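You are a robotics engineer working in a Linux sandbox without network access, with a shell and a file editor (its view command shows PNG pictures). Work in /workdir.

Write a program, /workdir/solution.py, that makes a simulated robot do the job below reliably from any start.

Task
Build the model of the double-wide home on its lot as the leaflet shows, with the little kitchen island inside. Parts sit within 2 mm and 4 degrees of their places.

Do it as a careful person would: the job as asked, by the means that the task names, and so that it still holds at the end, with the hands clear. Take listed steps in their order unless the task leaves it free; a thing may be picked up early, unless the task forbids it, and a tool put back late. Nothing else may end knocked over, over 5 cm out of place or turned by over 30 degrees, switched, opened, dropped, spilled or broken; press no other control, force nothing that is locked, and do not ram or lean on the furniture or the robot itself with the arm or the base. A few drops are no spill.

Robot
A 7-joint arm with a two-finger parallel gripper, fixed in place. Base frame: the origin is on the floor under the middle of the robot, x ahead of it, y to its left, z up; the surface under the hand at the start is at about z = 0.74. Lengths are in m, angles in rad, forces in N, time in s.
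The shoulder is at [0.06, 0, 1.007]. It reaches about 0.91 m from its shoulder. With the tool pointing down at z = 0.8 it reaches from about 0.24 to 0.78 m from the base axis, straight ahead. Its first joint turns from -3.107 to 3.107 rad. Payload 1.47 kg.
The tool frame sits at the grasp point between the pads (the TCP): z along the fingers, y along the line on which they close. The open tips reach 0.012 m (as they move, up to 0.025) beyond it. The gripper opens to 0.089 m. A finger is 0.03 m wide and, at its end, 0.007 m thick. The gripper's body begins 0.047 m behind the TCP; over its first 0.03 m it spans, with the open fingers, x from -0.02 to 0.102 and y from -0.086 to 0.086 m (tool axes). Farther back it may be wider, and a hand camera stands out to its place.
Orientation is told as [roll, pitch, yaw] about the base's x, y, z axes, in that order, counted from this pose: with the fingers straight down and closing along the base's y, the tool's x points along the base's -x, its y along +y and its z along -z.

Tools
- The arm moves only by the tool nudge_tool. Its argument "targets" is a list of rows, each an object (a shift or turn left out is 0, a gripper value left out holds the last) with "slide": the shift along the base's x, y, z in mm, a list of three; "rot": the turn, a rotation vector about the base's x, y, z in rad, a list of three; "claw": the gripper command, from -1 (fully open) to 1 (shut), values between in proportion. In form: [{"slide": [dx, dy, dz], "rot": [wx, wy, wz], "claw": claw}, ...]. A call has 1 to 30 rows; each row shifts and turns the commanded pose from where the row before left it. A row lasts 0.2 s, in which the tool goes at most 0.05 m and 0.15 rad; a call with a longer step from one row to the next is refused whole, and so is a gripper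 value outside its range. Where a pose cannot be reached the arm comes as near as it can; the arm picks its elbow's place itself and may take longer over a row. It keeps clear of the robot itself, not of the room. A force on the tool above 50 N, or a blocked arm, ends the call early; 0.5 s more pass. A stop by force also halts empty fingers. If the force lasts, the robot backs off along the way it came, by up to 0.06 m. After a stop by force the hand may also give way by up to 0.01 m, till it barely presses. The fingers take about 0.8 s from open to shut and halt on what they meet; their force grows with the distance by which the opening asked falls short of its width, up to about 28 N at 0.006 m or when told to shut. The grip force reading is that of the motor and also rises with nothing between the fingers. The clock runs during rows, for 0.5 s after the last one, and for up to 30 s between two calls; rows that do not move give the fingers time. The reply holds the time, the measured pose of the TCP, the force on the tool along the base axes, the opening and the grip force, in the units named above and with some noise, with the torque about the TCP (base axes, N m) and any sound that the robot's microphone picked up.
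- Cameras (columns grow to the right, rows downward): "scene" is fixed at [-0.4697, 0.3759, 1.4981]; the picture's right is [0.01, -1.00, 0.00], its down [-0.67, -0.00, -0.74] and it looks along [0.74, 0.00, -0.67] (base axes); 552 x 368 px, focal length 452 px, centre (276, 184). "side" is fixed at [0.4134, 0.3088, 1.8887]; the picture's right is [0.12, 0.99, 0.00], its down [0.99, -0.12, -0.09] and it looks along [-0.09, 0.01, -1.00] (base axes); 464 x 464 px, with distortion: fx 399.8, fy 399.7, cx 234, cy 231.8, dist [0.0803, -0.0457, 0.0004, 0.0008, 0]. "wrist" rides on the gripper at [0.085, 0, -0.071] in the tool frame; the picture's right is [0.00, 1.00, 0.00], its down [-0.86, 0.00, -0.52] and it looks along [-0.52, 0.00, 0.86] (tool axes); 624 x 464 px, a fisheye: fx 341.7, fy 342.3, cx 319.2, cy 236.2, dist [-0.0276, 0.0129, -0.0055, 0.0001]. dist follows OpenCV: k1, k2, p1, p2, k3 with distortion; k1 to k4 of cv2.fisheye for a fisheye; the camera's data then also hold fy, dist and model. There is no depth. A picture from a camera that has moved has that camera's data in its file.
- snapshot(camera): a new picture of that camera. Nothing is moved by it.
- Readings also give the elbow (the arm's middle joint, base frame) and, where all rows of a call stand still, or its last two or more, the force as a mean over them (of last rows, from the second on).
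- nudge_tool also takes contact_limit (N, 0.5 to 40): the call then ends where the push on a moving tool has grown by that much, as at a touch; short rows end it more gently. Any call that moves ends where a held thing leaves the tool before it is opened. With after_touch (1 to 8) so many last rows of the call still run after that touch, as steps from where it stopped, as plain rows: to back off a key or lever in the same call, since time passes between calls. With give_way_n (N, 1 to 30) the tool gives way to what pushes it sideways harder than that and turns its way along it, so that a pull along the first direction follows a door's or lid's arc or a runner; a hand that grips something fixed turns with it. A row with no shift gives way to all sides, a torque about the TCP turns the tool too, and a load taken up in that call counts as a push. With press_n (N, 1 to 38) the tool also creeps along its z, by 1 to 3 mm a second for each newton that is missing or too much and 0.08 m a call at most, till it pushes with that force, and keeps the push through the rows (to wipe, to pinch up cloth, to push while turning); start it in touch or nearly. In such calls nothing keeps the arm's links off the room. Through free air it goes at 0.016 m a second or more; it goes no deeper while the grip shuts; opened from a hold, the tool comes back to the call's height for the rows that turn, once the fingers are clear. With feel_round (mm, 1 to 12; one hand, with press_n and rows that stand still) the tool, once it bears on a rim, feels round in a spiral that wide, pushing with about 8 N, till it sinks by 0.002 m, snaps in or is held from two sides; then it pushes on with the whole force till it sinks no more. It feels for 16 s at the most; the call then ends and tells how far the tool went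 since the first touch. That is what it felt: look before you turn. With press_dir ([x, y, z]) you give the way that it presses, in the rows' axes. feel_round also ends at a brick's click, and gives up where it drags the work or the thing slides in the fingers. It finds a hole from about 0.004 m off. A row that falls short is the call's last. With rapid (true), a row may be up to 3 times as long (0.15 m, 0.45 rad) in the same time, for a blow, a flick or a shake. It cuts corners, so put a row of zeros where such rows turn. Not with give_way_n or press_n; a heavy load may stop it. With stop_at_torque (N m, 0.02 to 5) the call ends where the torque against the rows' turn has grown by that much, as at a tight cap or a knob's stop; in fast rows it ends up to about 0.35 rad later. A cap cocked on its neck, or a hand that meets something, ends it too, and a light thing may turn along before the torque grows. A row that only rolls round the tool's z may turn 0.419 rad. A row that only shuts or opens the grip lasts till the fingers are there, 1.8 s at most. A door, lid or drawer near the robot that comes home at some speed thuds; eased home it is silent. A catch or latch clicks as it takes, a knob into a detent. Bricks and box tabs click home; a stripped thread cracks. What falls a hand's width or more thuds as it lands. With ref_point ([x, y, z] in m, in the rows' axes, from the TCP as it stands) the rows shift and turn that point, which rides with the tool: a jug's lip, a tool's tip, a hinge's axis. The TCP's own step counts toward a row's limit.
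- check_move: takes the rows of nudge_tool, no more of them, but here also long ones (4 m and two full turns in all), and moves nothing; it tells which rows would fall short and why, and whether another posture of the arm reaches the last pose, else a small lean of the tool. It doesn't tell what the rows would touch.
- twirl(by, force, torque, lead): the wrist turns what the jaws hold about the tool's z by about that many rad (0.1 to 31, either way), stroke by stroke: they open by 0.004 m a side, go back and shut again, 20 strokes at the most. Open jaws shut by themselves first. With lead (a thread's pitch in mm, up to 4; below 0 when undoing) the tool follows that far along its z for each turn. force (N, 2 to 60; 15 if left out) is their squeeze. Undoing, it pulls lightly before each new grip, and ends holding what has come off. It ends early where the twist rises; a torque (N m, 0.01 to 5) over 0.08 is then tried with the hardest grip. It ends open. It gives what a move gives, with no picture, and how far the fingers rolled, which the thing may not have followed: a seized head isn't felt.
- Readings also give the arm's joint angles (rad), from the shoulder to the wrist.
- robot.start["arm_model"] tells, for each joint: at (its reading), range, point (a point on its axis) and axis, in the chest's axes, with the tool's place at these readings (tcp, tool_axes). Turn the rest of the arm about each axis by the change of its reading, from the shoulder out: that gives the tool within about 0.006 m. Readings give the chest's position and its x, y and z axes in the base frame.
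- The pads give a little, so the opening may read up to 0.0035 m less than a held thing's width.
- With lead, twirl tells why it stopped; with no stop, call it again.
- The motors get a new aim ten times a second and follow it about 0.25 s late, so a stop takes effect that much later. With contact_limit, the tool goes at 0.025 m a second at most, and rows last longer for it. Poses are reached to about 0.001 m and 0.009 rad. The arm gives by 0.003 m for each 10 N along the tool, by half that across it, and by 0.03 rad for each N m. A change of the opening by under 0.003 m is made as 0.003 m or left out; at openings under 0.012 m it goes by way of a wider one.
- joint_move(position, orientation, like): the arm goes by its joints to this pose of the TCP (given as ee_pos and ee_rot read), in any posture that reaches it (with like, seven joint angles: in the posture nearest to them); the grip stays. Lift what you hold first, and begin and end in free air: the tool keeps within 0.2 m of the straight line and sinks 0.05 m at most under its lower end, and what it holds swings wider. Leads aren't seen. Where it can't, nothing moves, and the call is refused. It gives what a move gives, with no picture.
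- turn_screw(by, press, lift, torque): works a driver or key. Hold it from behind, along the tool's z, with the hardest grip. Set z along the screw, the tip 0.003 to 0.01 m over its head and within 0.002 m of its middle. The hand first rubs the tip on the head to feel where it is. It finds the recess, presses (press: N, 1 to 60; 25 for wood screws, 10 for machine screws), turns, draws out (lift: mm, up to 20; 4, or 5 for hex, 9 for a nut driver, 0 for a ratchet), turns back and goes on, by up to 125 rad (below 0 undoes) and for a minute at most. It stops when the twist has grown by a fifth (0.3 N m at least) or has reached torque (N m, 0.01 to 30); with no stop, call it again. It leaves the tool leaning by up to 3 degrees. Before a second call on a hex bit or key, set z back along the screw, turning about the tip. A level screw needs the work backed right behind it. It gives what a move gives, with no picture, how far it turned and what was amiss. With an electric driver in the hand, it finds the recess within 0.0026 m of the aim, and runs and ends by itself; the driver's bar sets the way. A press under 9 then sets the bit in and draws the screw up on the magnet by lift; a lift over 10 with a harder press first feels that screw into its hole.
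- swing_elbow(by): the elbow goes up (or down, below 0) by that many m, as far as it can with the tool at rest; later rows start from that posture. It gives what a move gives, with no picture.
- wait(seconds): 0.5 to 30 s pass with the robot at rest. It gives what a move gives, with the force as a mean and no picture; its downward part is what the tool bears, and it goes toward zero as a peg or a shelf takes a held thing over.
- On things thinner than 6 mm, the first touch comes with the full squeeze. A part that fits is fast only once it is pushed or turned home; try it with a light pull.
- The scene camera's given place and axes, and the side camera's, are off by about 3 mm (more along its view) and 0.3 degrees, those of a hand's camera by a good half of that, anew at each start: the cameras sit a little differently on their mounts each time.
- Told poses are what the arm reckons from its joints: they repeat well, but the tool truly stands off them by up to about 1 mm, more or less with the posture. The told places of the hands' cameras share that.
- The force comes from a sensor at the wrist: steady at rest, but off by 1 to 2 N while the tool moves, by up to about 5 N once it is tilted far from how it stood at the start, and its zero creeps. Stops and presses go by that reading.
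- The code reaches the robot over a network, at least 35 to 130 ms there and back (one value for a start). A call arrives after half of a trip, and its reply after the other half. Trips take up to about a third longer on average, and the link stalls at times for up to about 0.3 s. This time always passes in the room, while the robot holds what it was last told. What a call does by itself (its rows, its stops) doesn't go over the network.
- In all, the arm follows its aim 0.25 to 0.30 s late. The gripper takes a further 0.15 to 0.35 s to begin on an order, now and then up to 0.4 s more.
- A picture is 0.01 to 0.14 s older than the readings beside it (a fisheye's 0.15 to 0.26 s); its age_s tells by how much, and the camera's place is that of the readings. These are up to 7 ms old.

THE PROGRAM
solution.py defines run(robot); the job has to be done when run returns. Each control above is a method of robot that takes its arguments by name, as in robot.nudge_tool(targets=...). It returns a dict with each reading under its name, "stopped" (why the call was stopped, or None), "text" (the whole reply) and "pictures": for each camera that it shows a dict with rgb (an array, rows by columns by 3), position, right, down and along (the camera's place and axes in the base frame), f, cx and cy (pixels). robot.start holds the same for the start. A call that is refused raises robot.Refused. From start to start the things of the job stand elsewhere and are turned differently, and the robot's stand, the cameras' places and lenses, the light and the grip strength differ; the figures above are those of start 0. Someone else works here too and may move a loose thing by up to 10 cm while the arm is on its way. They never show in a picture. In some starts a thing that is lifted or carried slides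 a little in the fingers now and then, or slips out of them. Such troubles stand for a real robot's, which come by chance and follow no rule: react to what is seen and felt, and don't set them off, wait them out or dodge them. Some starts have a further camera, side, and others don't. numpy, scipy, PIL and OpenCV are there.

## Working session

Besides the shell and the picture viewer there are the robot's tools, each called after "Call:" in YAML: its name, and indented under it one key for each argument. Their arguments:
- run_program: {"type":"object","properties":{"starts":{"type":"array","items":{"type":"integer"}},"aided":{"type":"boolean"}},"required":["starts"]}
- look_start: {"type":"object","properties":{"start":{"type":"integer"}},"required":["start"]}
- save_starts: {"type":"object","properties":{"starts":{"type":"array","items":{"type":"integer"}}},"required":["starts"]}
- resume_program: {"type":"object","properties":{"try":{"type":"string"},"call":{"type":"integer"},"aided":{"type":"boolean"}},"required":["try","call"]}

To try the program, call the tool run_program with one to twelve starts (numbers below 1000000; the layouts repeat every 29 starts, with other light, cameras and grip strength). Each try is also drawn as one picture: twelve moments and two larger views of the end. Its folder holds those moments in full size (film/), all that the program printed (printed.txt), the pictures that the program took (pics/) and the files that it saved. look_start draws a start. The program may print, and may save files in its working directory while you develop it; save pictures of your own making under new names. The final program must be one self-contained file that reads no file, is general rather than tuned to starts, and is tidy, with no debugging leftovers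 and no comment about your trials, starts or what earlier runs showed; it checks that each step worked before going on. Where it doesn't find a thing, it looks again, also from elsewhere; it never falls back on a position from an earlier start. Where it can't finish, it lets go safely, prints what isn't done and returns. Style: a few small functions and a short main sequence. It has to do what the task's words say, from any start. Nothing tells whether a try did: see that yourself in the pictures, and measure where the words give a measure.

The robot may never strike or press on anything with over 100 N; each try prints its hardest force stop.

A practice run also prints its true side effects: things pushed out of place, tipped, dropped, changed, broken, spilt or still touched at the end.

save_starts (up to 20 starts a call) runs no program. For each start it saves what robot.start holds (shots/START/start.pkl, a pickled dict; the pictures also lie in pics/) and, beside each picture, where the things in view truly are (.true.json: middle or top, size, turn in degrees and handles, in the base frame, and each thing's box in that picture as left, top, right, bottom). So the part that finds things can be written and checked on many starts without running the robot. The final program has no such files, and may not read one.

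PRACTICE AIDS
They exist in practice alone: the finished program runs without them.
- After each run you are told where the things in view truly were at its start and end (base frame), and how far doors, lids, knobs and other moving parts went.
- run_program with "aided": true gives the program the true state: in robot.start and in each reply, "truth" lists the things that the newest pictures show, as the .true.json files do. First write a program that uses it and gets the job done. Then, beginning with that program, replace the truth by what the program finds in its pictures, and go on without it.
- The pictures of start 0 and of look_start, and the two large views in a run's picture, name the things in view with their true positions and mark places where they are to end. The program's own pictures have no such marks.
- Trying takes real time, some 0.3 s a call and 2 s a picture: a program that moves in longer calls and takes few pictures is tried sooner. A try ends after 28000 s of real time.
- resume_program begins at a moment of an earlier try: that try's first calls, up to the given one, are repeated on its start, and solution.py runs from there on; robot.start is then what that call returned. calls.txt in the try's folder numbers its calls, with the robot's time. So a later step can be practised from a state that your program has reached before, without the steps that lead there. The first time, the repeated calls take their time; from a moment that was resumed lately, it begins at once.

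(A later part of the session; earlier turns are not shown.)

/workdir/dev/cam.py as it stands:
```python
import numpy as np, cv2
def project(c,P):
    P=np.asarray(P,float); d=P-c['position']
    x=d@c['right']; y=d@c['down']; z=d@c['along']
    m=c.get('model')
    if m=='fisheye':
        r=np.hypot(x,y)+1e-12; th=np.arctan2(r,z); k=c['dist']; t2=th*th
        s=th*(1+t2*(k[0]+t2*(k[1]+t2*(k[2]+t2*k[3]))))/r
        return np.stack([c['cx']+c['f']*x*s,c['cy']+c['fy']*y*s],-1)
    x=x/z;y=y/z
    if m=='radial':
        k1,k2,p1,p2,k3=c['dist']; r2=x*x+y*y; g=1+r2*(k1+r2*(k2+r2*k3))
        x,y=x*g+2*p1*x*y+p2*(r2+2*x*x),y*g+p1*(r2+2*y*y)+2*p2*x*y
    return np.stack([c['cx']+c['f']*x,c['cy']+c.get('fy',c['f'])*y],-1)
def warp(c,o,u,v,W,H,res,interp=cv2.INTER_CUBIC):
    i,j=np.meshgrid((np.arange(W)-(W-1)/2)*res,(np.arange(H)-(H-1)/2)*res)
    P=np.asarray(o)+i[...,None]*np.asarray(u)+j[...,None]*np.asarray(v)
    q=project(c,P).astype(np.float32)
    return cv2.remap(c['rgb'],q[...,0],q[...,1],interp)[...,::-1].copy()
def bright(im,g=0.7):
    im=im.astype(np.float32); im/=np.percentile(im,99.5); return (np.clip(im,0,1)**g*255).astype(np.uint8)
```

View /workdir/view/leaf0.png

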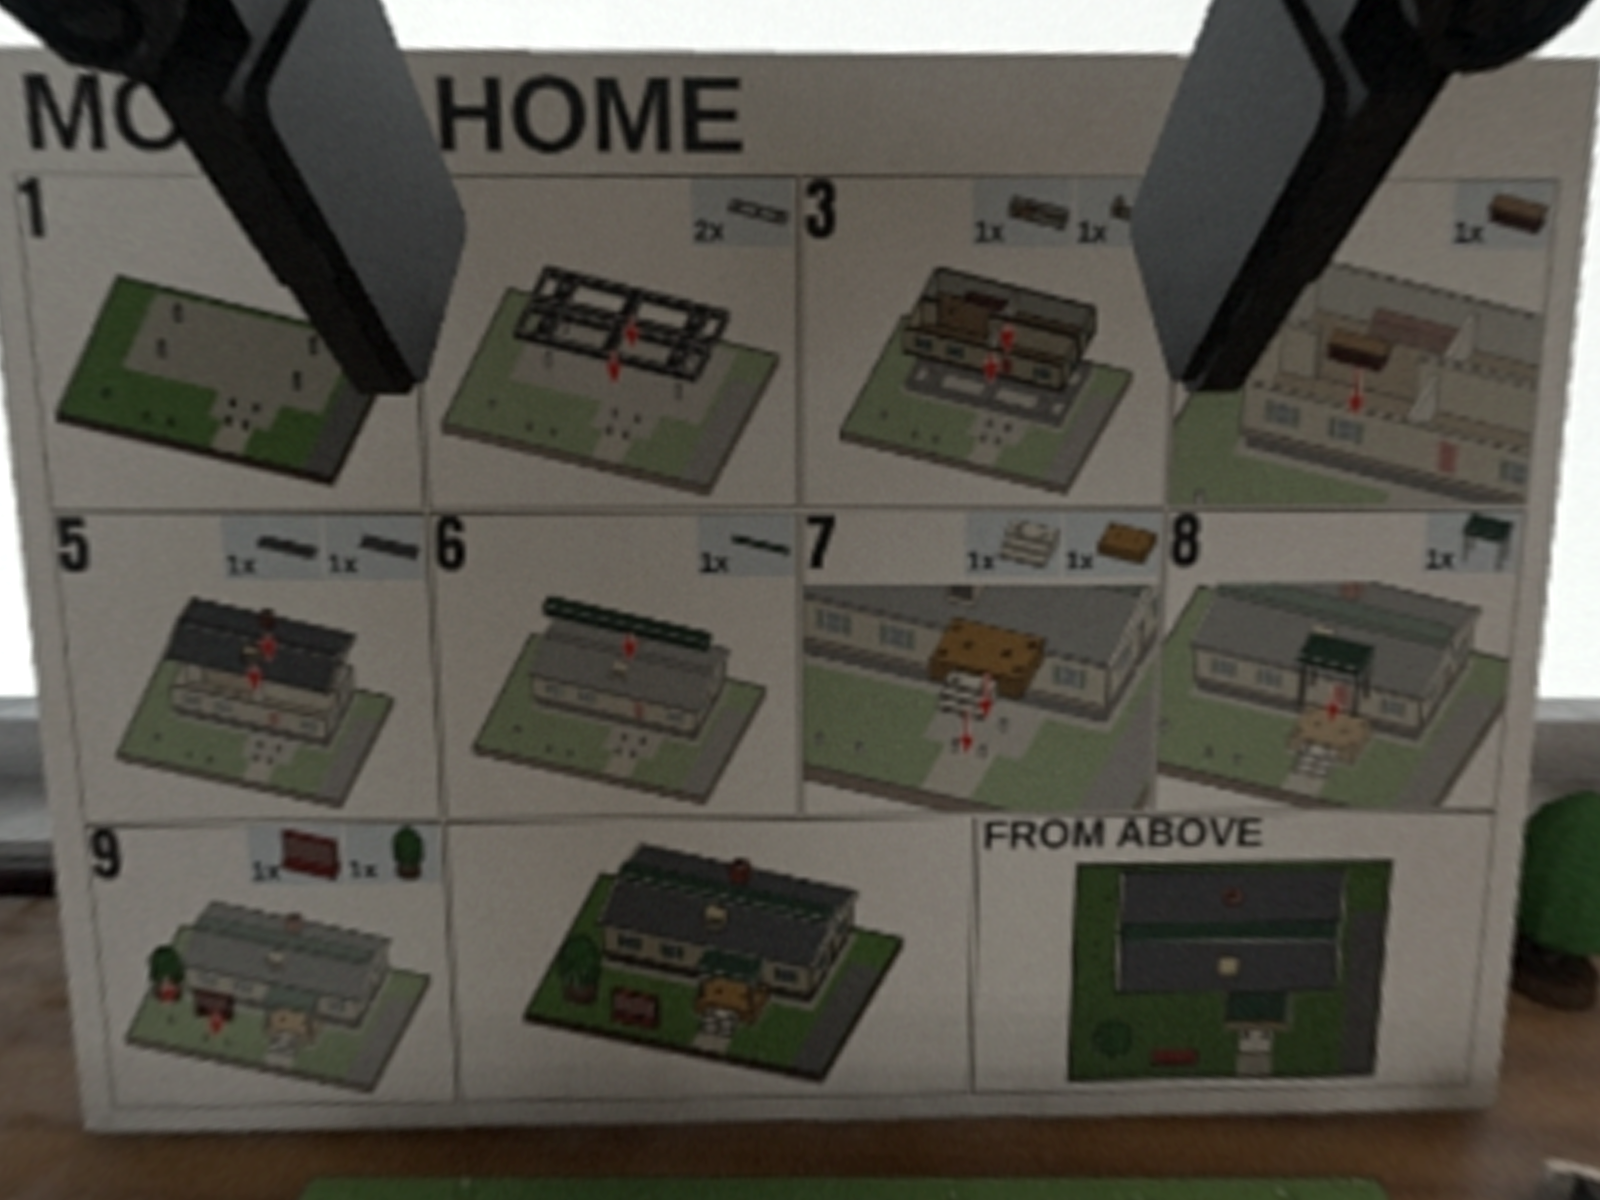

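View /workdir/view/leaf4.png

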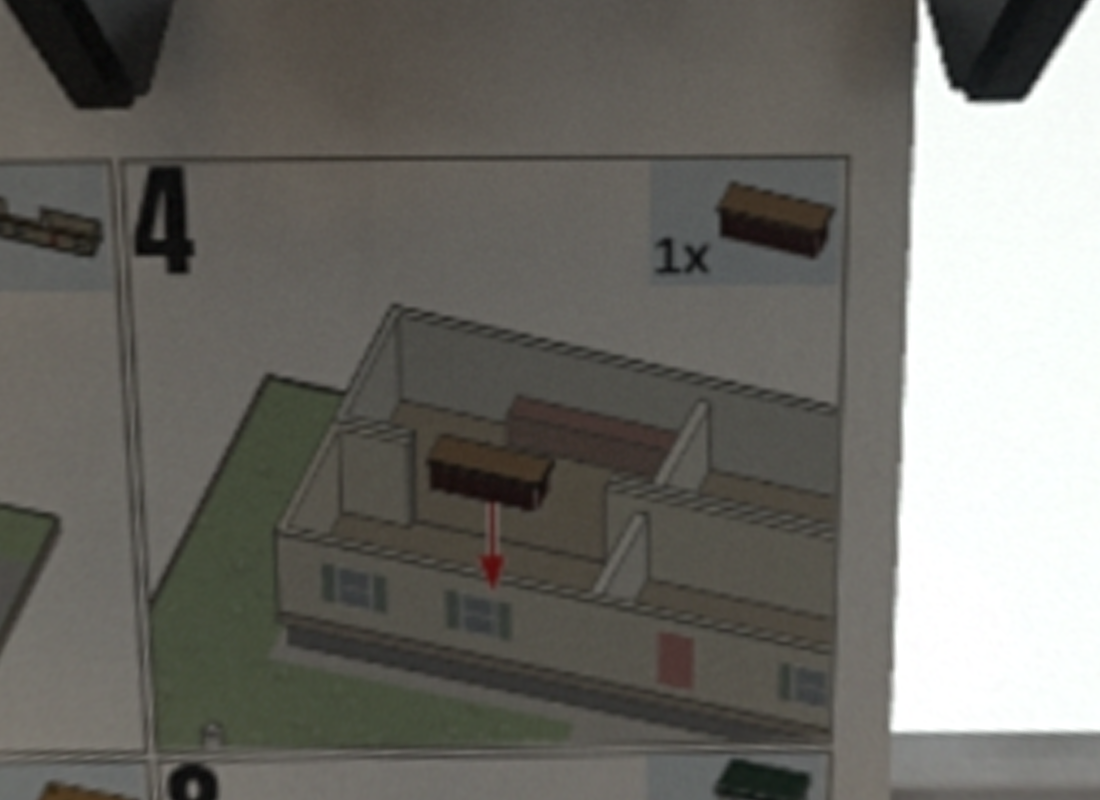

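View /workdir/view/leaf3.png

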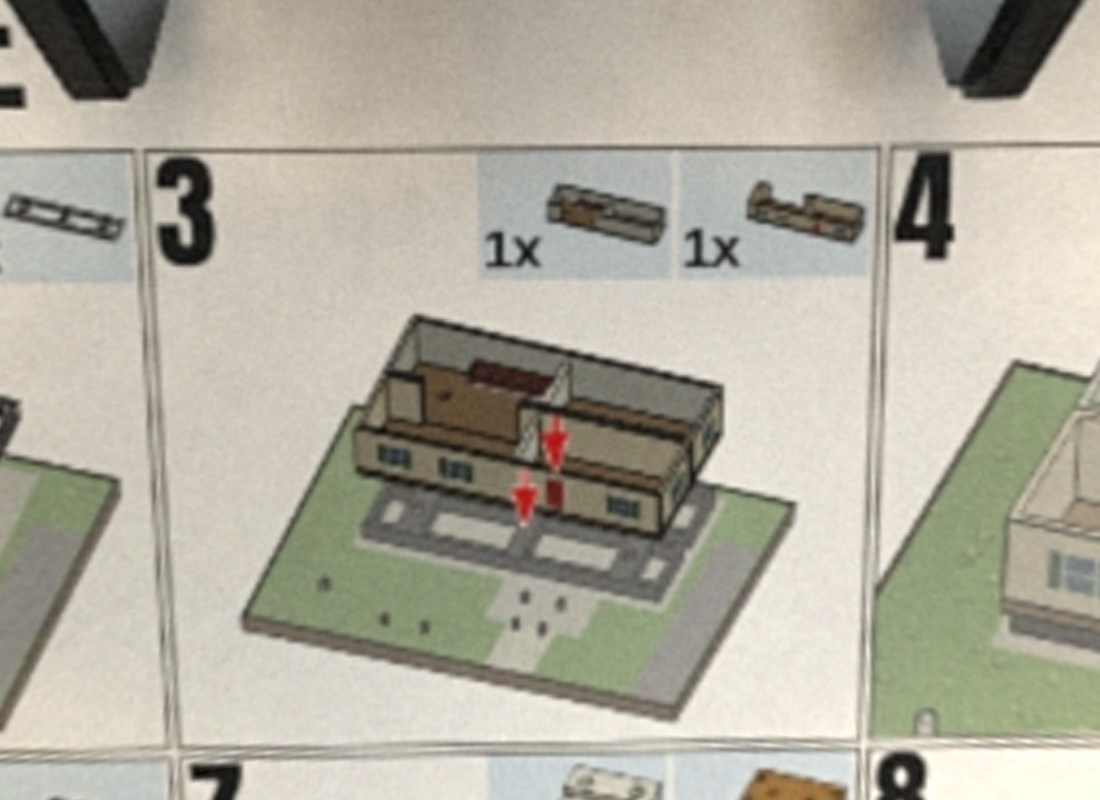

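View /workdir/view/leaf11.png

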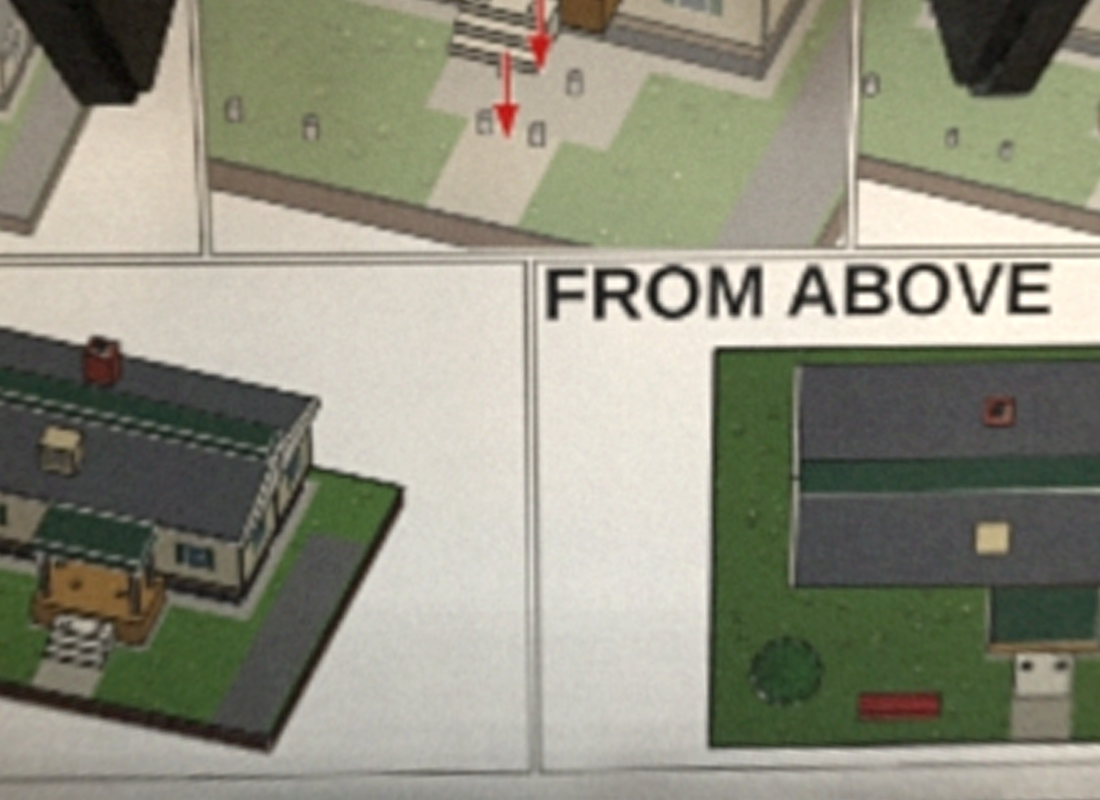

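View /workdir/runs/004_start9/film.png

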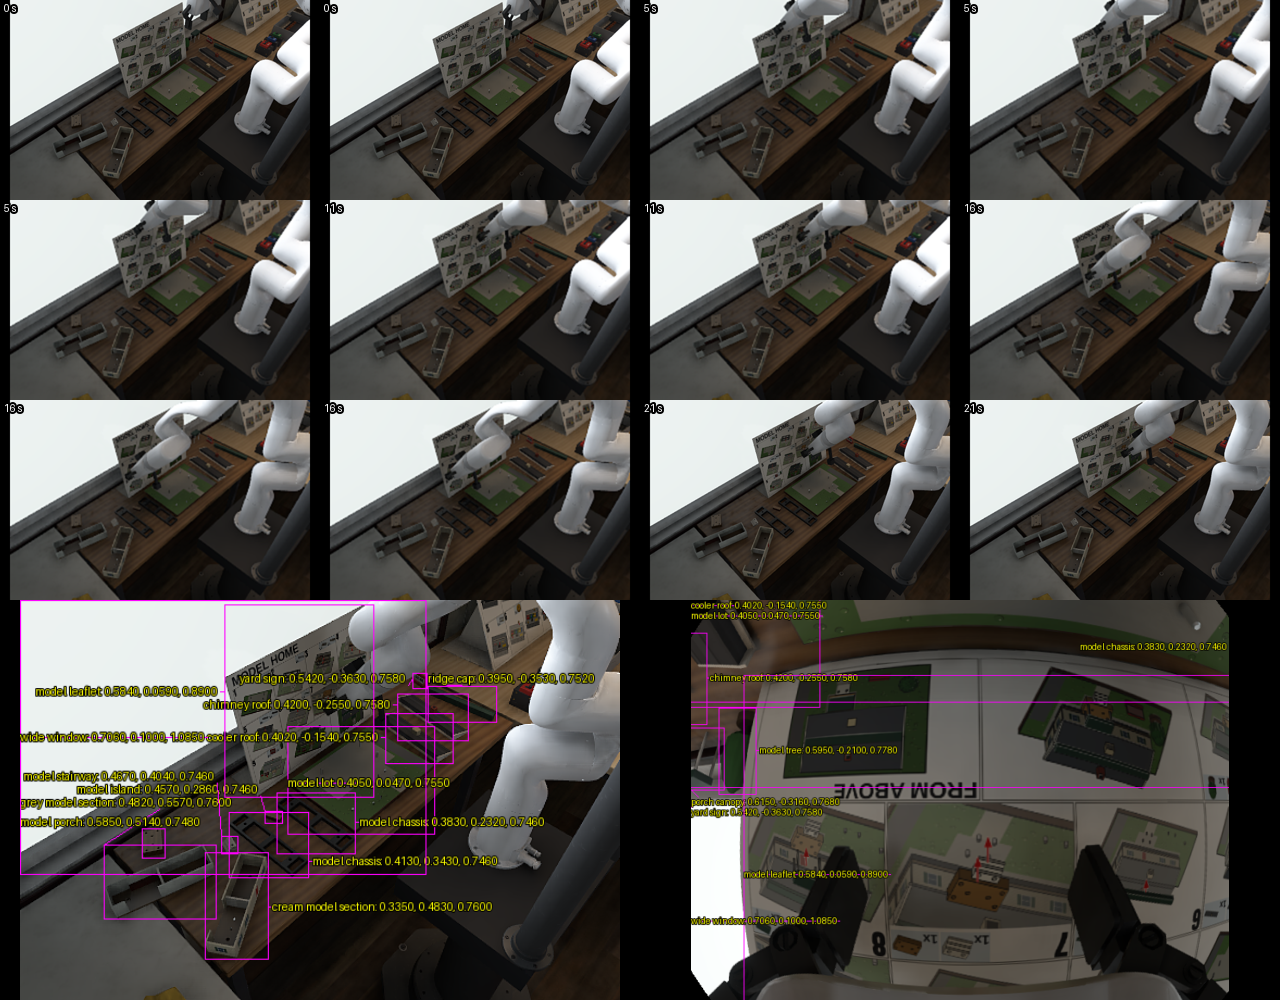

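```bash
cd /workdir; cat > dev/q.py <<'E'
import pickle,cv2,numpy as np
for s in range(40):
    st=pickle.load(open(f'shots/{s}/start.pkl','rb'))
    c=st['pictures']['wrist']; g=c['rgb'].astype(np.float32).mean(2)
    hp=g-cv2.medianBlur(g,3)
    gx=np.abs(cv2.Sobel(g,cv2.CV_32F,1,0,ksize=1)); 
    g2=cv2.GaussianBlur(g,(0,0),1.0); gx2=np.abs(cv2.Sobel(g2,cv2.CV_32F,1,0,ksize=1))
    m=gx2>np.percentile(gx2,99.7)
    print(s,'noise %.2f'%(np.mean(np.abs(hp[20:200,100:500]))),'sharp %.2f'%(gx[m].mean()/gx2[m].mean()),'mean',c['rgb'][20:200,100:500].mean((0,1)).round(),c['f'],c['fy'],c['cx'],c['cy'],c['dist'],c['rgb'].shape, st['joint angles'])
E
python3 dev/q.py; python3 - <<'E'
import pickle,numpy as np
from scipy.spatial.transform import Rotation as Rot
R0=np.diag([-1.,1,-1])
for s in range(12):
    st=pickle.load(open(f'/workdir/shots/{s}/start.pkl','rb'));c=st['pictures']['wrist']
    R=Rot.from_euler('xyz',st['ee_rot']).as_matrix()@R0
    print((R.T@(c['position']-st['ee_pos'])).round(4),(R.T@c['right']).round(4),(R.T@c['along']).round(4))
E
```

```text
0 noise 1.01 sharp 1.33 mean [55. 47. 37.] 341.7 342.3 319.2 236.2 [-0.0276  0.0129 -0.0055  0.0001] (464, 624, 3) [1.386, -0.958, -0.773, 2.189, -0.614, 1.716, -2.368]
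1 noise 1.37 sharp 1.50 mean [56. 53. 48.] 341.7 342.3 319.2 236.2 [-0.0276  0.0129 -0.0055  0.0001] (464, 624, 3) [-0.674, -0.201, 0.014, 1.948, 0.003, 1.393, 2.48]
2 noise 0.84 sharp 1.32 mean [44. 40. 35.] 341.7 342.3 319.2 236.2 [-0.0276  0.0129 -0.0055  0.0001] (464, 624, 3) [1.457, -0.164, 0.009, 1.983, 0.002, 1.321, -1.677]
3 noise 0.52 sharp 1.24 mean [63. 61. 49.] 341.7 342.3 319.2 236.2 [-0.0276  0.0129 -0.0055  0.0001] (464, 624, 3) [1.127, -0.569, -0.503, 2.154, -0.26, 1.501, -2.429]
4 noise 0.61 sharp 1.48 mean [77. 68. 59.] 341.7 342.3 319.2 236.2 [-0.0276  0.0129 -0.0055  0.0001] (464, 624, 3) [-1.761, -0.75, 1.045, 1.995, 0.632, 1.581, 2.29]
5 noise 0.64 sharp 1.49 mean [72. 57. 43.] 341.7 342.3 319.2 236.2 [-0.0276  0.0129 -0.0055  0.0001] (464, 624, 3) [1.497, 1.075, -2.063, 2.082, 0.897, 1.702, 2.382]
6 noise 0.65 sharp 1.27 mean [69. 59. 46.] 341.7 342.3 319.2 236.2 [-0.0276  0.0129 -0.0055  0.0001] (464, 624, 3) [0.948, 0.056, 0.026, 1.728, -0.002, 1.358, -2.168]
7 noise 1.23 sharp 1.36 mean [72. 69. 55.] 341.7 342.3 319.2 236.2 [-0.0276  0.0129 -0.0055  0.0001] (464, 624, 3) [1.232, -0.634, -0.707, 2.22, -0.398, 1.442, -2.459]
8 noise 0.55 sharp 1.32 mean [47. 41. 34.] 341.7 342.3 319.2 236.2 [-0.0276  0.0129 -0.0055  0.0001] (464, 624, 3) [1.487, 0.016, 0.003, 1.695, 0.0, 1.435, -1.651]
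9 noise 0.68 sharp 1.36 mean [67. 62. 47.] 341.7 342.3 319.2 236.2 [-0.0276  0.0129 -0.0055  0.0001] (464, 624, 3) [1.274, -0.876, -0.876, 2.126, -0.634, 1.651, -2.58]
10 noise 0.40 sharp 1.32 mean [49. 49. 44.] 341.7 342.3 319.2 236.2 [-0.0276  0.0129 -0.0055  0.0001] (464, 624, 3) [-1.756, -0.759, 1.065, 2.04, 0.646, 1.541, 2.281]
11 noise 0.63 sharp 1.53 mean [71. 70. 62.] 341.7 342.3 319.2 236.2 [-0.0276  0.0129 -0.0055  0.0001] (464, 624, 3) [0.389, 0.019, 0.096, 1.943, -0.002, 1.182, -2.653]
12 noise 0.85 sharp 1.21 mean [67. 65. 54.] 341.7 342.3 319.2 236.2 [-0.0276  0.0129 -0.0055  0.0001] (464, 624, 3) [1.241, -0.407, -0.749, 2.224, -0.291, 1.237, -2.51]
13 noise 0.79 sharp 1.36 mean [57. 48. 37.] 341.7 342.3 319.2 236.2 [-0.0276  0.0129 -0.0055  0.0001] (464, 624, 3) [0.836, 0.044, 0.009, 1.726, 0.0, 1.372, -2.299]
14 noise 0.80 sharp 1.41 mean [79. 68. 56.] 341.7 342.3 319.2 236.2 [-0.0276  0.0129 -0.0055  0.0001] (464, 624, 3) [-0.677, -0.037, -0.021, 1.855, 0.0, 1.323, 2.443]
15 noise 0.57 sharp 1.32 mean [67. 58. 47.] 341.7 342.3 319.2 236.2 [-0.0276  0.0129 -0.0055  0.0001] (464, 624, 3) [1.606, -0.763, -1.094, 2.122, -0.668, 1.461, -2.402]
16 noise 0.84 sharp 1.32 mean [91. 81. 63.] 341.7 342.3 319.2 236.2 [-0.0276  0.0129 -0.0055  0.0001] (464, 624, 3) [1.005, -0.632, -0.419, 2.391, -0.248, 1.349, -2.423]
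17 noise 1.28 sharp 1.22 mean [57. 55. 47.] 341.7 342.3 319.2 236.2 [-0.0276  0.0129 -0.0055  0.0001] (464, 624, 3) [1.272, -0.857, -0.78, 2.168, -0.562, 1.646, -2.494]
18 noise 0.69 sharp 1.38 mean [56. 58. 49.] 341.7 342.3 319.2 236.2 [-0.0276  0.0129 -0.0055  0.0001] (464, 624, 3) [0.824, -0.229, -0.188, 1.943, -0.042, 1.424, -2.496]
19 noise 0.61 sharp 1.44 mean [45. 40. 34.] 341.7 342.3 319.2 236.2 [-0.0276  0.0129 -0.0055  0.0001] (464, 624, 3) [1.555, -0.649, -1.005, 2.051, -0.534, 1.489, -2.435]
20 noise 0.35 sharp 1.22 mean [71. 60. 49.] 341.7 342.3 319.2 236.2 [-0.0276  0.0129 -0.0055  0.0001] (464, 624, 3) [-0.616, -0.215, -0.093, 1.943, -0.019, 1.412, 2.44]
21 noise 0.49 sharp 1.34 mean [43. 40. 32.] 341.7 342.3 319.2 236.2 [-0.0276  0.0129 -0.0055  0.0001] (464, 624, 3) [0.934, -0.307, 0.007, 2.175, 0.002, 1.274, -2.203]
22 noise 0.74 sharp 1.38 mean [71. 60. 51.] 341.7 342.3 319.2 236.2 [-0.0276  0.0129 -0.0055  0.0001] (464, 624, 3) [1.688, -0.679, -1.094, 2.138, -0.604, 1.395, -2.318]
23 noise 0.47 sharp 1.35 mean [48. 40. 32.] 341.7 342.3 319.2 236.2 [-0.0276  0.0129 -0.0055  0.0001] (464, 624, 3) [1.635, -0.733, -1.075, 2.087, -0.632, 1.48, -2.379]
24 noise 0.50 sharp 1.50 mean [36. 30. 24.] 341.7 342.3 319.2 236.2 [-0.0276  0.0129 -0.0055  0.0001] (464, 624, 3) [1.141, -0.094, 0.045, 2.002, 0.005, 1.234, -1.957]
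25 noise 0.55 sharp 1.44 mean [89. 81. 60.] 341.7 342.3 319.2 236.2 [-0.0276  0.0129 -0.0055  0.0001] (464, 624, 3) [1.011, -0.602, -0.429, 2.416, -0.248, 1.292, -2.421]
26 noise 0.84 sharp 1.39 mean [64. 65. 59.] 341.7 342.3 319.2 236.2 [-0.0276  0.0129 -0.0055  0.0001] (464, 624, 3) [0.913, -0.271, -0.281, 2.002, -0.075, 1.401, -2.489]
27 noise 1.40 sharp 1.52 mean [66. 64. 51.] 341.7 342.3 319.2 236.2 [-0.0276  0.0129 -0.0055  0.0001] (464, 624, 3) [0.764, -0.229, -0.101, 1.988, -0.023, 1.384, -2.473]
28 noise 0.60 sharp 1.28 mean [68. 65. 55.] 341.7 342.3 319.2 236.2 [-0.0276  0.0129 -0.0055  0.0001] (464, 624, 3) [-1.649, -0.801, 1.035, 1.965, 0.667, 1.641, 2.412]
29 noise 0.70 sharp 1.32 mean [66. 51. 36.] 341.7 342.3 319.2 236.2 [-0.0276  0.0129 -0.0055  0.0001] (464, 624, 3) [1.306, -0.85, -0.78, 2.171, -0.559, 1.639, -2.457]
30 noise 1.02 sharp 1.51 mean [58. 51. 44.] 341.7 342.3 319.2 236.2 [-0.0276  0.0129 -0.0055  0.0001] (464, 624, 3) [0.752, 0.042, 0.028, 1.653, -0.002, 1.447, -2.361]
31 noise 0.53 sharp 1.27 mean [68. 63. 50.] 341.7 342.3 319.2 236.2 [-0.0276  0.0129 -0.0055  0.0001] (464, 624, 3) [1.101, -0.466, 0.033, 2.271, 0.016, 1.337, -2.014]
32 noise 0.58 sharp 1.51 mean [63. 59. 48.] 341.7 342.3 319.2 236.2 [-0.0276  0.0129 -0.0055  0.0001] (464, 624, 3) [1.021, -0.438, 0.017, 2.332, 0.007, 1.248, -2.107]
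33 noise 0.80 sharp 1.50 mean [87. 79. 66.] 341.7 342.3 319.2 236.2 [-0.0276  0.0129 -0.0055  0.0001] (464, 624, 3) [-1.663, -0.82, 1.068, 2.042, 0.688, 1.573, 2.367]
34 noise 0.87 sharp 1.51 mean [64. 48. 38.] 341.7 342.3 319.2 236.2 [-0.0276  0.0129 -0.0055  0.0001] (464, 624, 3) [1.37, -0.894, -1.012, 2.213, -0.726, 1.525, -2.519]
35 noise 0.62 sharp 1.38 mean [75. 70. 55.] 341.7 342.3 319.2 236.2 [-0.0276  0.0129 -0.0055  0.0001] (464, 624, 3) [1.117, -0.579, -0.531, 2.313, -0.288, 1.353, -2.419]
36 noise 1.14 sharp 1.32 mean [58. 48. 37.] 341.7 342.3 319.2 236.2 [-0.0276  0.0129 -0.0055  0.0001] (464, 624, 3) [0.958, -0.164, 0.012, 1.958, 0.002, 1.347, -2.169]
37 noise 1.10 sharp 1.47 mean [45. 38. 33.] 341.7 342.3 319.2 236.2 [-0.0276  0.0129 -0.0055  0.0001] (464, 624, 3) [1.496, -0.389, 0.026, 2.375, 0.007, 1.155, -1.621]
38 noise 1.30 sharp 1.32 mean [49. 45. 39.] 341.7 342.3 319.2 236.2 [-0.0276  0.0129 -0.0055  0.0001] (464, 624, 3) [1.023, 0.037, 0.014, 1.719, 0.0, 1.386, -2.105]
39 noise 0.66 sharp 1.29 mean [56. 52. 42.] 341.7 342.3 319.2 236.2 [-0.0276  0.0129 -0.0055  0.0001] (464, 624, 3) [0.627, -0.072, -0.003, 1.826, 0.0, 1.391, -2.52]
[ 0.086   0.0002 -0.0701] [1.e-03 1.e+00 9.e-04] [-5.176e-01 -2.000e-04  8.556e-01]
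[ 0.085   0.0011 -0.0702] [-6.e-04  1.e+00 -1.e-03] [-5.184e-01  5.000e-04  8.551e-01]
[ 0.0846 -0.0009 -0.0705] [1.e-03 1.e+00 5.e-04] [-5.159e-01  1.000e-04  8.567e-01]
[ 0.0854 -0.0006 -0.0704] [1.e-04 1.e+00 2.e-04] [-0.5182 -0.      0.8553]
[ 0.084   0.     -0.0702] [ 7.e-04  1.e+00 -7.e-04] [-0.5165  0.0009  0.8563]
[ 0.0846 -0.0008 -0.0703] [-1.5e-03  1.0e+00 -9.0e-04] [-0.5171 -0.      0.8559]
[ 0.0859 -0.0006 -0.0703] [ 0.0014  1.     -0.0012] [-0.5175  0.0017  0.8557]
[ 0.0856 -0.0007 -0.0703] [ 1.e-04  1.e+00 -0.e+00] [-5.160e-01  1.000e-04  8.565e-01]
[ 0.0845 -0.0001 -0.0702] [-5.0e-04  1.0e+00 -2.1e-03] [-0.5171  0.0015  0.856 ]
[ 0.0851 -0.0006 -0.0703] [-1.e-04  1.e+00  1.e-04] [-5.183e-01 -1.000e-04  8.553e-01]
[ 0.0853  0.0006 -0.0703] [-7.e-04  1.e+00 -1.e-03] [-5.173e-01  5.000e-04  8.558e-01]
[ 0.0853  0.0008 -0.0705] [2.2e-03 1.0e+00 6.0e-04] [-5.171e-01  7.000e-04  8.560e-01]
```

```bash
cd /workdir; cat > dev/arm.py <<'E'
import numpy as np, pickle, time
from scipy.spatial.transform import Rotation as Rot
R0=np.diag([-1.,1,-1]); CAM=np.array([.085,0,-.0703])
def pose(r): return np.array(r['ee_pos']), Rot.from_euler('xyz',r['ee_rot']).as_matrix()@R0
def Rt(yaw,pitch=0): return Rot.from_euler('yz',[pitch,yaw]).as_matrix()@R0
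def az(p): return np.arctan2(p[1],p[0]-.06)
def wrap(a): return (a+np.pi)%(2*np.pi)-np.pi
class A:
    def __init__(s,robot):
        s.robot=robot; s.r=robot.start; s.log=[]; s.pitch=0
        s.p=np.array(s.r['ee_pos']); y=s.r['ee_rot'][2]
        guess=az(s.p)-s.r['joint angles'][6]+np.pi
        s.yaw=guess+wrap(y-guess)
    def unwrap(s,p,yaw):
        a=az(p); return a+(yaw-a)%(2*np.pi)
    def go(s,p,yaw,pitch=0,claw=None,raw=False,**kw):
        p=np.array(p,float)
        if not raw: yaw=s.unwrap(p,yaw)
        p0,Rc=pose(s.r)
        n=int(max(1,np.ceil(np.linalg.norm(p-p0)/.04),np.ceil((abs(yaw-s.yaw)+abs(pitch-s.pitch))/.13)))
        rows=[];pp=p0;RR=Rc
        for i in range(1,n+1):
            t=i/n; pn=p0+(p-p0)*t; Rn=Rt(s.yaw+(yaw-s.yaw)*t,s.pitch+(pitch-s.pitch)*t)
            rows.append(dict(slide=((pn-pp)*1000).tolist(),rot=Rot.from_matrix(Rn@RR.T).as_rotvec().tolist())); pp,RR=pn,Rn
        if claw is not None: rows[0]['claw']=claw
        rows.append(dict(slide=[0,0,0]))
        for i in range(0,len(rows),30): s.r=s.robot.nudge_tool(targets=rows[i:i+30],**kw)
        s.yaw,s.pitch,s.p=yaw,pitch,p
        p1,R1=pose(s.r)
        print('go',np.round(p,3),round(np.degrees(yaw-az(p))),'err',np.round((p1-p)*1000,1),np.round(Rot.from_matrix(R1@Rt(yaw,pitch).T).as_rotvec(),3),s.r['stopped'],s.r['time'],s.r['joint angles'],s.r['wrist_force'])
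        if np.linalg.norm(p1-p)>.005:
            print(s.r['text']); y=s.r['ee_rot'][2]; s.yaw+=wrap(y-s.yaw)
    def snap(s,tag=''):
        r=s.robot.snapshot(camera='wrist'); s.log.append(dict(tag=tag,cam=r['pictures']['wrist'],read=s.r,truth=r.get('truth'))); return r
    def save(s): pickle.dump(s.log,open('log.pkl','wb'))
E
cat > solution.py <<'E'
import sys; sys.path.insert(0,'/workdir/dev')
from arm import *
def run(robot):
    a=A(robot); T={}
    for t in robot.start['truth']:
        if 'yaw' in t: T.setdefault(t['name'],t)
    print(robot.check_move(targets=[dict(slide=[0,0,-50]),dict(slide=[900,0,0])]))
    def view(tag,c,yaw,tilt,d,zmin):
        R=Rt(yaw,np.radians(31.2-tilt)); al=R@np.array([-.5175,0,.8557])
        p=np.array(c)-al*d-R@CAM
        if p[2]<zmin: p=p-al*(zmin-p[2])/-al[2]
        if np.linalg.norm(p[:2]-a.p[:2])>.04 or abs(a.unwrap(p,yaw)-a.yaw)>.5:
            hi=max(.86,p[2],a.p[2])
            a.go([*a.p[:2],hi],a.yaw,a.pitch,raw=True); a.go([*p[:2],hi],yaw,np.radians(31.2-tilt))
        a.go(p,yaw,np.radians(31.2-tilt)); a.snap(tag)
    lot=T['model lot']; ly=np.radians(lot['yaw']); ex=np.array([np.cos(ly),np.sin(ly),0]); ey=np.array([-ex[1],ex[0],0])
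    L=np.array(lot['centre']); L[2]=.75
    f=ly+np.pi/2
    view('lot',L,f-np.pi/2,0,.28,.8)
    view('lot',L,f-np.pi/2,31,.28,.8)
    for x in (.08,0,-.08):
        for y in (.03,-.06): view('lot',L+x*ex+y*ey,f-np.pi/2,10,.14,.79)
    view('lot',L-.06*ey,f-np.pi,31,.16,.79)
    view('lot',L,f+np.pi/2,0,.28,.8)
    view('lot',L,f+np.pi/2,31,.28,.8)
    for x in (.08,0,-.08):
        for y in (.03,-.06): view('lot',L+x*ex+y*ey,f+np.pi/2,45,.14,.785)
    for n in ['model chassis','cream model section','grey model section','cooler roof','chimney roof','ridge cap']:
        t=T[n]; c=np.array(t['centre']); y=np.radians(t['yaw']); e=np.array([np.cos(y),np.sin(y),0]); top=t['foot_top_z'][1]
        if n=='cooler roof': a.go([*a.p[:2],.9],a.yaw,raw=True); a.go(L-.06*ey+[0,0,.15],f+np.pi/2)
        for k,sg in enumerate((1,-1)):
            yy=y+sg*np.pi/2
            for u in (-.07,0,.07)[::sg]: view(n,c+u*e,yy,0 if k==0 else 45,.14,top+.035)
        view(n,c,y-np.pi/2*-1,45,.2,top+.035)
        for yy,u in ((y,-.06),(y+np.pi,.06)):
            if abs(wrap(yy-az(c)))<.3: yy+=.5
            view(n,c+u*e,yy,45,.14,top+.035)
    a.save()
    for n in ['yard sign','porch canopy','model tree','model porch','model stairway','model island']:
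        t=T[n]; c=np.array(t['centre']); top=t['foot_top_z'][1]
        if n=='model porch': a.go([*a.p[:2],.9],a.yaw,raw=True); a.go(L-.06*ey+[0,0,.15],f+np.pi/2);a.go(L-.4*ex+[0,0,.15],f+np.pi/2)
        sg=1 if (c-L)@ex>0 else -1
        for da,tilt in ((.3,31),(.3,55),(.9,0),(1.5,45)):
            view(n,c,(f+sg*da) ,tilt,.125,top+.03)
    a.save()
E
```

```text
(no output)
```

Call:
run_program:
  starts: [11]
  aided: true

```text
start 11: the program crashed; ended at 198 s after 147 calls; force stops 0; side effects: none; picture: runs/005_start11/film.png
truly, at the start (base frame, m): model lot middle [0.352, 0.298, 0.755], turned -43.0 degrees; model chassis middle [0.197, 0.415, 0.746], turned 44.0 degrees; model chassis middle [0.133, 0.467, 0.746], turned 51.0 degrees; cream model section middle [0.098, 0.539, 0.76], turned 45.0 degrees; grey model section middle [-0.016, 0.66, 0.76], turned -48.0 degrees; model island middle [0.107, 0.678, 0.746], turned -111.0 degrees; cooler roof middle [0.497, 0.151, 0.755], turned 48.0 degrees; chimney roof middle [0.587, 0.08, 0.758], turned 49.0 degrees; ridge cap middle [0.677, 0.037, 0.752], turned 36.0 degrees; model porch middle [0.212, 0.64, 0.748], turned -52.0 degrees; model stairway middle [0.156, 0.73, 0.746], turned 88.0 degrees; porch canopy middle [0.684, 0.202, 0.768], turned 115.0 degrees; model tree middle [0.758, 0.152, 0.778], turned -116.0 degrees; yard sign middle [0.597, 0.252, 0.758], turned -137.0 degrees; model leaflet middle [0.457, 0.446, 0.89], turned -45.0 degrees; wide window middle [0.535, 0.535, 1.085], slid to -0.0 (shut 0.0, open 0.3)
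truly, at the end (base frame, m): model lot middle [0.352, 0.298, 0.755], turned -43.0 degrees; model chassis middle [0.197, 0.415, 0.746], turned 44.0 degrees; model chassis middle [0.133, 0.467, 0.746], turned 51.0 degrees; cream model section middle [0.098, 0.539, 0.76], turned 45.0 degrees; grey model section middle [-0.016, 0.66, 0.76], turned -48.0 degrees; model island middle [0.107, 0.678, 0.746], turned -111.0 degrees; cooler roof middle [0.497, 0.151, 0.755], turned 48.0 degrees; chimney roof middle [0.587, 0.08, 0.758], turned 49.0 degrees; ridge cap middle [0.677, 0.037, 0.752], turned 36.0 degrees; model porch middle [0.212, 0.64, 0.748], turned -52.0 degrees; model stairway middle [0.156, 0.73, 0.746], turned 88.0 degrees; porch canopy middle [0.684, 0.202, 0.768], turned 115.0 degrees; model tree middle [0.758, 0.152, 0.778], turned -116.0 degrees; folded yellow t-shirt middle [-0.285, 0.634, 0.771], turned -44.0 degrees; folded yellow t-shirt middle [-0.286, 0.639, 0.75], turned -46.0 degrees
truly, parts that move: wide window slides from 0 (shut) to 300 (open) mm: -0 at the start, -0 to -0 on the way, -0 at the end
2 -0.002  0.004] None 180.3 [0.417, 0.461, 1.292, 2.203, -0.894, 0.845, -1.658] [-0.1, 0.1, 0.6]
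go [0.053 0.494 0.815] 314 err [-0.9  0.  -0.3] [ 0.002 -0.002  0.002] None 181.5 [0.552, 0.538, 1.129, 2.211, -1.03, 0.785, -1.553] [0.4, 0.1, 0.4]
go [0.053 0.494 0.86 ] 314 err [-0.2 -0.2  0.3] [ 0.002 -0.002  0.002] None 182.8 [0.422, 0.45, 1.283, 2.204, -0.883, 0.838, -1.662] [0.1, 0.1, 0.4]
go [0.143 0.584 0.86 ] 143 err [1.2 0.3 0.3] [-0.    -0.005 -0.003] None 188.6 [0.983, 0.75, 0.572, 1.37, -0.241, 1.311, 0.764] [0.7, 0.0, 0.1]
go [0.143 0.584 0.815] 143 err [-1.   0.4  0.4] [-0.    -0.005 -0.001] None 189.8 [0.993, 0.805, 0.552, 1.414, -0.264, 1.218, 0.768] [0.5, 0.1, 0.1]
go [0.143 0.584 0.86 ] 143 err [ 0.3 -0.   0.2] [ 0.002  0.005 -0.001] None 191.1 [0.983, 0.747, 0.571, 1.375, -0.23, 1.307, 0.757] [0.4, 0.1, 0.5]
go [-0.036  0.736  0.86 ] 305 err [ 34.3 -30.9  -0.6] [ 0.065 -0.141 -0.599] None 197.7 [1.372, 1.351, 0.967, 0.377, -0.543, 1.58, -1.593] [0.6, 0.3, 0.6]
time: 197.7
ee_pos: [-0.0015, 0.7055, 0.8594]
ee_rot: [0.0, 0.391, 0.133]
wrist_force: [0.6, 0.3, 0.6]
mean force: [0.55, 0.15, 0.48]
wrist_torque: [-0.03, 0.05, 0.01]
opening: 0.0887
grasp_force: 0.2
joint angles: [1.372, 1.351, 0.967, 0.377, -0.543, 1.58, -1.593]
elbow: [0.075, 0.2949, 1.0421]
joints allow a turn about the tool's z of: [4.712, -1.396]
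chest position: [-0.0, -0.0001, 1.0069]
chest axes: [[1.0, 0.0, 0.0], [0.0, 1.0, 0.0], [0.0, 0.0, 1.0]]
Traceback (most recent call last):
  File "solution.py", line 33, in run
    for u in (-.07,0,.07)[::sg]: view(n,c+u*e,yy,0 if k==0 else 45,.14,top+.035)
                                 ~~~~^^^^^^^^^^^^^^^^^^^^^^^^^^^^^^^^^^^^^^^^^^^
  File "solution.py", line 15, in view
    a.go(p,yaw,np.radians(31.2-tilt)); a.snap(tag)
    ~~~~^^^^^^^^^^^^^^^^^^^^^^^^^^^^^
  File "/workdir/dev/arm.py", line 27, in go
    for i in range(0,len(rows),30): s.r=s.robot.nudge_tool(targets=rows[i:i+30],**kw)
                                        ~~~~~~~~~~~~~~~~~~^^^^^^^^^^^^^^^^^^^^^^^^^^^
Refused: row 1 steps farther than a row can; nothing moved
```

```bash
cd /workdir; head -c 7000 runs/005_start11/printed.txt | cut -c1-400; ls runs/005_start11/pics | wc -l
```

```text
{'stopped': None, 'text': 'would fall short: row 2 (row 2: the arm is stretched; short by 0.663 m and 0.0 rad; no clear posture reaches the last pose from here)', 'would fall short': 'row 2 (row 2: the arm is stretched; short by 0.663 m and 0.0 rad; no clear posture reaches the last pose from here)', 'truth': [{'name': 'model lot', 'centre': [0.352, 0.298, 0.755], 'size': [0.29, 0.215, 0.03], 'yaw
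go [0.485 0.224 0.994] 332 err [0. 0. 0.] [ 0.  0. -0.] None 1.1 [0.389, 0.019, 0.096, 1.943, -0.002, 1.182, -2.653] [0.0, 0.0, 0.0]
go [0.379 0.273 0.994] 276 err [ 0.4 -0.6  0.1] [-0.002  0.001 -0.002] None 3.9 [0.36, -0.054, 0.077, 2.068, 0.517, 1.377, -2.119] [-0.1, -0.1, -0.1]
go [0.379 0.273 0.926] 276 err [-0.9  0.6 -0.2] [0.004 0.    0.002] None 5.1 [0.367, 0.017, 0.091, 2.185, 0.546, 1.206, -2.206] [-0.2, -0.2, 0.0]
go [0.379 0.273 0.926] 276 err [ 0.1 -1.  -0. ] [ 0.004 -0.002 -0.001] None 6.1 [0.363, 0.017, 0.087, 2.183, 0.545, 1.208, -2.208] [-0.4, 0.0, -0.1]
go [0.309 0.338 0.926] 263 err [ 0.9  1.3 -0.1] [-0.003  0.001 -0.002] None 7.9 [0.546, -0.117, 0.38, 2.283, 0.054, 0.972, -1.494] [0.0, -0.2, 0.1]
go [0.309 0.338 0.92 ] 263 err [-0.5 -0.7  0.6] [-0.005  0.002 -0.003] None 8.9 [0.546, -0.117, 0.38, 2.302, 0.056, 0.953, -1.496] [-0.1, -0.1, 0.1]
go [0.309 0.338 0.92 ] 263 err [ 0.8 -0.1 -0.4] [0.005 0.001 0.007] None 10.0 [0.546, -0.117, 0.379, 2.306, 0.061, 0.941, -1.51] [0.0, 0.1, 0.0]
go [0.453 0.245 0.92 ] 285 err [-0.7 -0.1  0.2] [-0.003 -0.    -0.003] None 11.8 [0.311, 0.133, 0.099, 2.026, 0.353, 1.161, -2.15] [-0.1, 0.0, 0.0]
go [0.453 0.245 0.792] 285 err [-0.2  0.1 -0.4] [ 0.001 -0.001 -0.   ] None 13.4 [0.305, 0.358, 0.127, 2.131, 0.403, 0.841, -2.262] [-0.3, 0.0, 0.3]
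go [0.453 0.245 0.86 ] 285 err [-0.   0.2  0.4] [ 0.001 -0.001 -0.   ] None 14.7 [0.293, 0.223, 0.127, 2.093, 0.372, 1.007, -2.199] [-0.3, -0.4, -0.3]
go [0.391 0.179 0.86 ] 289 err [-0.  -0.1 -0.1] [-0.004 -0.002 -0.001] None 16.1 [0.236, -0.017, 0.094, 2.389, 0.389, 0.986, -2.313] [-0.1, 0.0, 0.1]
go [0.391 0.179 0.792] 289 err [-0.2  0.2  0.5] [-0.003  0.003 -0.   ] None 17.3 [0.241, 0.147, 0.108, 2.428, 0.443, 0.796, -2.389] [-0.2, -0.1, 0.0]
go [0.391 0.179 0.86 ] 289 err [ 0.7 -0.1 -0.3] [-0.003  0.003 -0.002] None 18.6 [0.229, -0.014, 0.099, 2.386, 0.391, 0.99, -2.314] [-0.2, -0.1, -0.1]
go [0.394 0.3   0.86 ] 275 err [-0.4  0.6  0.4] [ 0.005  0.001 -0.001] None 20.2 [0.361, 0.147, 0.225, 2.208, 0.421, 0.922, -2.084] [-0.1, 0.1, 0.1]
go [0.394 0.3   0.792] 275 err [-0.2 -0.7 -0.5] [ 0.002 -0.002  0.007] None 21.4 [0.414, 0.295, 0.187, 2.243, 0.457, 0.75, -2.164] [-0.2, 0.1, 0.3]
go [0.394 0.3   0.86 ] 275 err [ 0.9 -0.4  0.6] [ 0.001 -0.003 -0.001] None 22.7 [0.4, 0.145, 0.185, 2.208, 0.422, 0.922, -2.086] [-0.3, 0.2, 0.1]
go [0.333 0.234 0.86 ] 276 err [-0.4 -0.  -0.3] [-0.     0.003 -0.003] None 24.1 [0.365, -0.119, 0.161, 2.512, 0.476, 0.92, -2.189] [0.1, -0.2, 0.2]
go [0.333 0.234 0.792] 276 err [-0.3  0.6  0.3] [-0.004  0.001 -0.   ] None 25.3 [0.38, 0.063, 0.176, 2.548, 0.543, 0.709, -2.281] [0.0, 0.1, 0.0]
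go [0.333 0.234 0.86 ] 276 err [ 0.1 -0.5 -0.4] [ 0.005 -0.002 -0.   ] None 26.6 [0.361, -0.12, 0.161, 2.513, 0.482, 0.915, -2.199] [-0.2, 0.2, 0.0]
go [0.336 0.354 0.86 ] 265 err [0.1 0.4 0.6] [-0.005  0.    -0.001] None 28.1 [0.482, 0.112, 0.288, 2.264, 0.454, 0.846, -1.937] [-0.3, 0.0, 0.0]
go [0.336 0.354 0.792] 265 err [-0.2 -0.7 -0.6] [ 0.003 -0.001  0.   ] None 29.3 [0.482, 0.269, 0.304, 2.304, 0.492, 0.654, -2.021] [-0.1, 0.0, 0.4]
go [0.336 0.354 0.86 ] 265 err [0.2 0.1 0.5] [ 0.005 -0.002 -0.002] None 30.6 [0.464, 0.11, 0.304, 2.271, 0.463, 0.84, -1.948] [-0.1, 0.1, -0.1]
go [0.274 0.288 0.86 ] 264 err [ 0.3  0.1 -0.4] [-0.004  0.001 -0.   ] None 32.0 [0.457, -0.173, 0.295, 2.571, 0.567, 0.852, -2.047] [-0.1, 0.2, -0.1]
go [0.274 0.288 0.792] 264 err [-0.4  0.6 -0.2] [-0.001  0.001  0.002] None 33.2 [0.476, 0.028, 0.312, 2.608, 0.646, 0.625, -2.155] [-0.1, 0.1, 0.2]
go [0.274 0.288 0.86 ] 264 err [ 0.4 -0.9  0.3] [-0.001 -0.001  0.001] None 34.5 [0.456, -0.176, 0.293, 2.573, 0.567, 0.855, -2.053] [-0.3, -0.1, 0.0]
go [0.309 0.252 0.86 ] 182 err [-0.7 -0.6  0.5] [ 0.004 -0.007 -0.002] None 38.3 [0.103, -0.291, 0.7, 2.613, 0.271, 0.763, -0.234] [0.1, 0.2, -0.1]
go [0.309 0.252 0.817] 182 err [ 0.4  0.1 -0.5] [-0.003  0.005 -0.002] None 39.5 [0.054, -0.133, 0.754, 2.644, 0.162, 0.602, -0.148] [0.0, 0.0, -0.1]
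go [0.309 0.252 0.926] 182 err [-0.   0.2  0.5] [ 0.    -0.     0.002] None 41.0 [0.133, -0.422, 0.62, 2.501, 0.286, 1.007, -0.267] [-0.2, 0.2, 0.0]
go [0.325 0.323 0.926] 86 err [-0.7 -1.1  0.7] [-0.001  0.006  0.003] None 45.8 [0.152, -0.012, 0.984, 2.211, -0.546, 1.182, 2.155] [0.4, 0.1, -0.2]
go [0.325 0.323 0.926] 86 err [-0.   0.2 -0.6] [-0.003 -0.002 
76
```

```bash
cd /workdir; ls runs/005_start11/pics | tr '\n' ' '; cat >> dev/cam.py <<'E'
import glob,json
def load(run,name='wrist'):
    out=[]
    for f in sorted(glob.glob(f'/workdir/runs/{run}/pics/*_{name}.json')):
        c={k:(np.array(v) if isinstance(v,list) else v) for k,v in json.load(open(f)).items()}
        c['rgb']=cv2.imread(f[:-5]+'.png')[...,::-1].copy(); c['file']=f; out.append(c)
    return out
def sheet(ims,n,path,lab=True):
    ims=[im.copy() for im in ims]
    if lab is True: lab=range(len(ims))
    if lab:
        for k,im in zip(lab,ims): cv2.putText(im,str(k),(5,22),0,.7,(0,0,255),2)
    while len(ims)%n: ims.append(ims[0]*0)
    cv2.imwrite(path,np.vstack([np.hstack(ims[i:i+n]) for i in range(0,len(ims),n)]))
E
cd dev; python3 -c "
from cam import *
L=load('005_start11'); print(len(L))
ix=[1,2,3,4,8,9,10,12,15]
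sheet([bright(L[i]['rgb'][...,::-1],.8) for i in ix],3,'../view/a.png',ix)
ix=list(range(18,36,1))
ix=[19,22,24,25,27,28,29,30,31]
sheet([bright(L[i]['rgb'][...,::-1],.7) for i in ix],3,'../view/b.png',ix)
"
```

```text
000_scene.json 000_scene.png 000_side.json 000_side.png 000_wrist.json 000_wrist.png 006_wrist.json 006_wrist.png 010_wrist.json 010_wrist.png 015_wrist.json 015_wrist.png 020_wrist.json 020_wrist.png 024_wrist.json 024_wrist.png 029_wrist.json 029_wrist.png 034_wrist.json 034_wrist.png 039_wrist.json 039_wrist.png 044_wrist.json 044_wrist.png 049_wrist.json 049_wrist.png 053_wrist.json 053_wrist.png 056_wrist.json 056_wrist.png 060_wrist.json 060_wrist.png 065_wrist.json 065_wrist.png 070_wrist.json 070_wrist.png 075_wrist.json 075_wrist.png 079_wrist.json 079_wrist.png 084_wrist.json 084_wrist.png 089_wrist.json 089_wrist.png 094_wrist.json 094_wrist.png 100_wrist.json 100_wrist.png 105_wrist.json 105_wrist.png 109_wrist.json 109_wrist.png 114_wrist.json 114_wrist.png 120_wrist.json 120_wrist.png 125_wrist.json 125_wrist.png 130_wrist.json 130_wrist.png 134_wrist.json 134_wrist.png 139_wrist.json 139_wrist.png 145_wrist.json 145_wrist.png 149_wrist.json 149_wrist.png 154_wrist.json 154_wrist.png 159_wrist.json 159_wrist.png 165_wrist.json 165_wrist.png 169_wrist.json 169_wrist.png 36
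```

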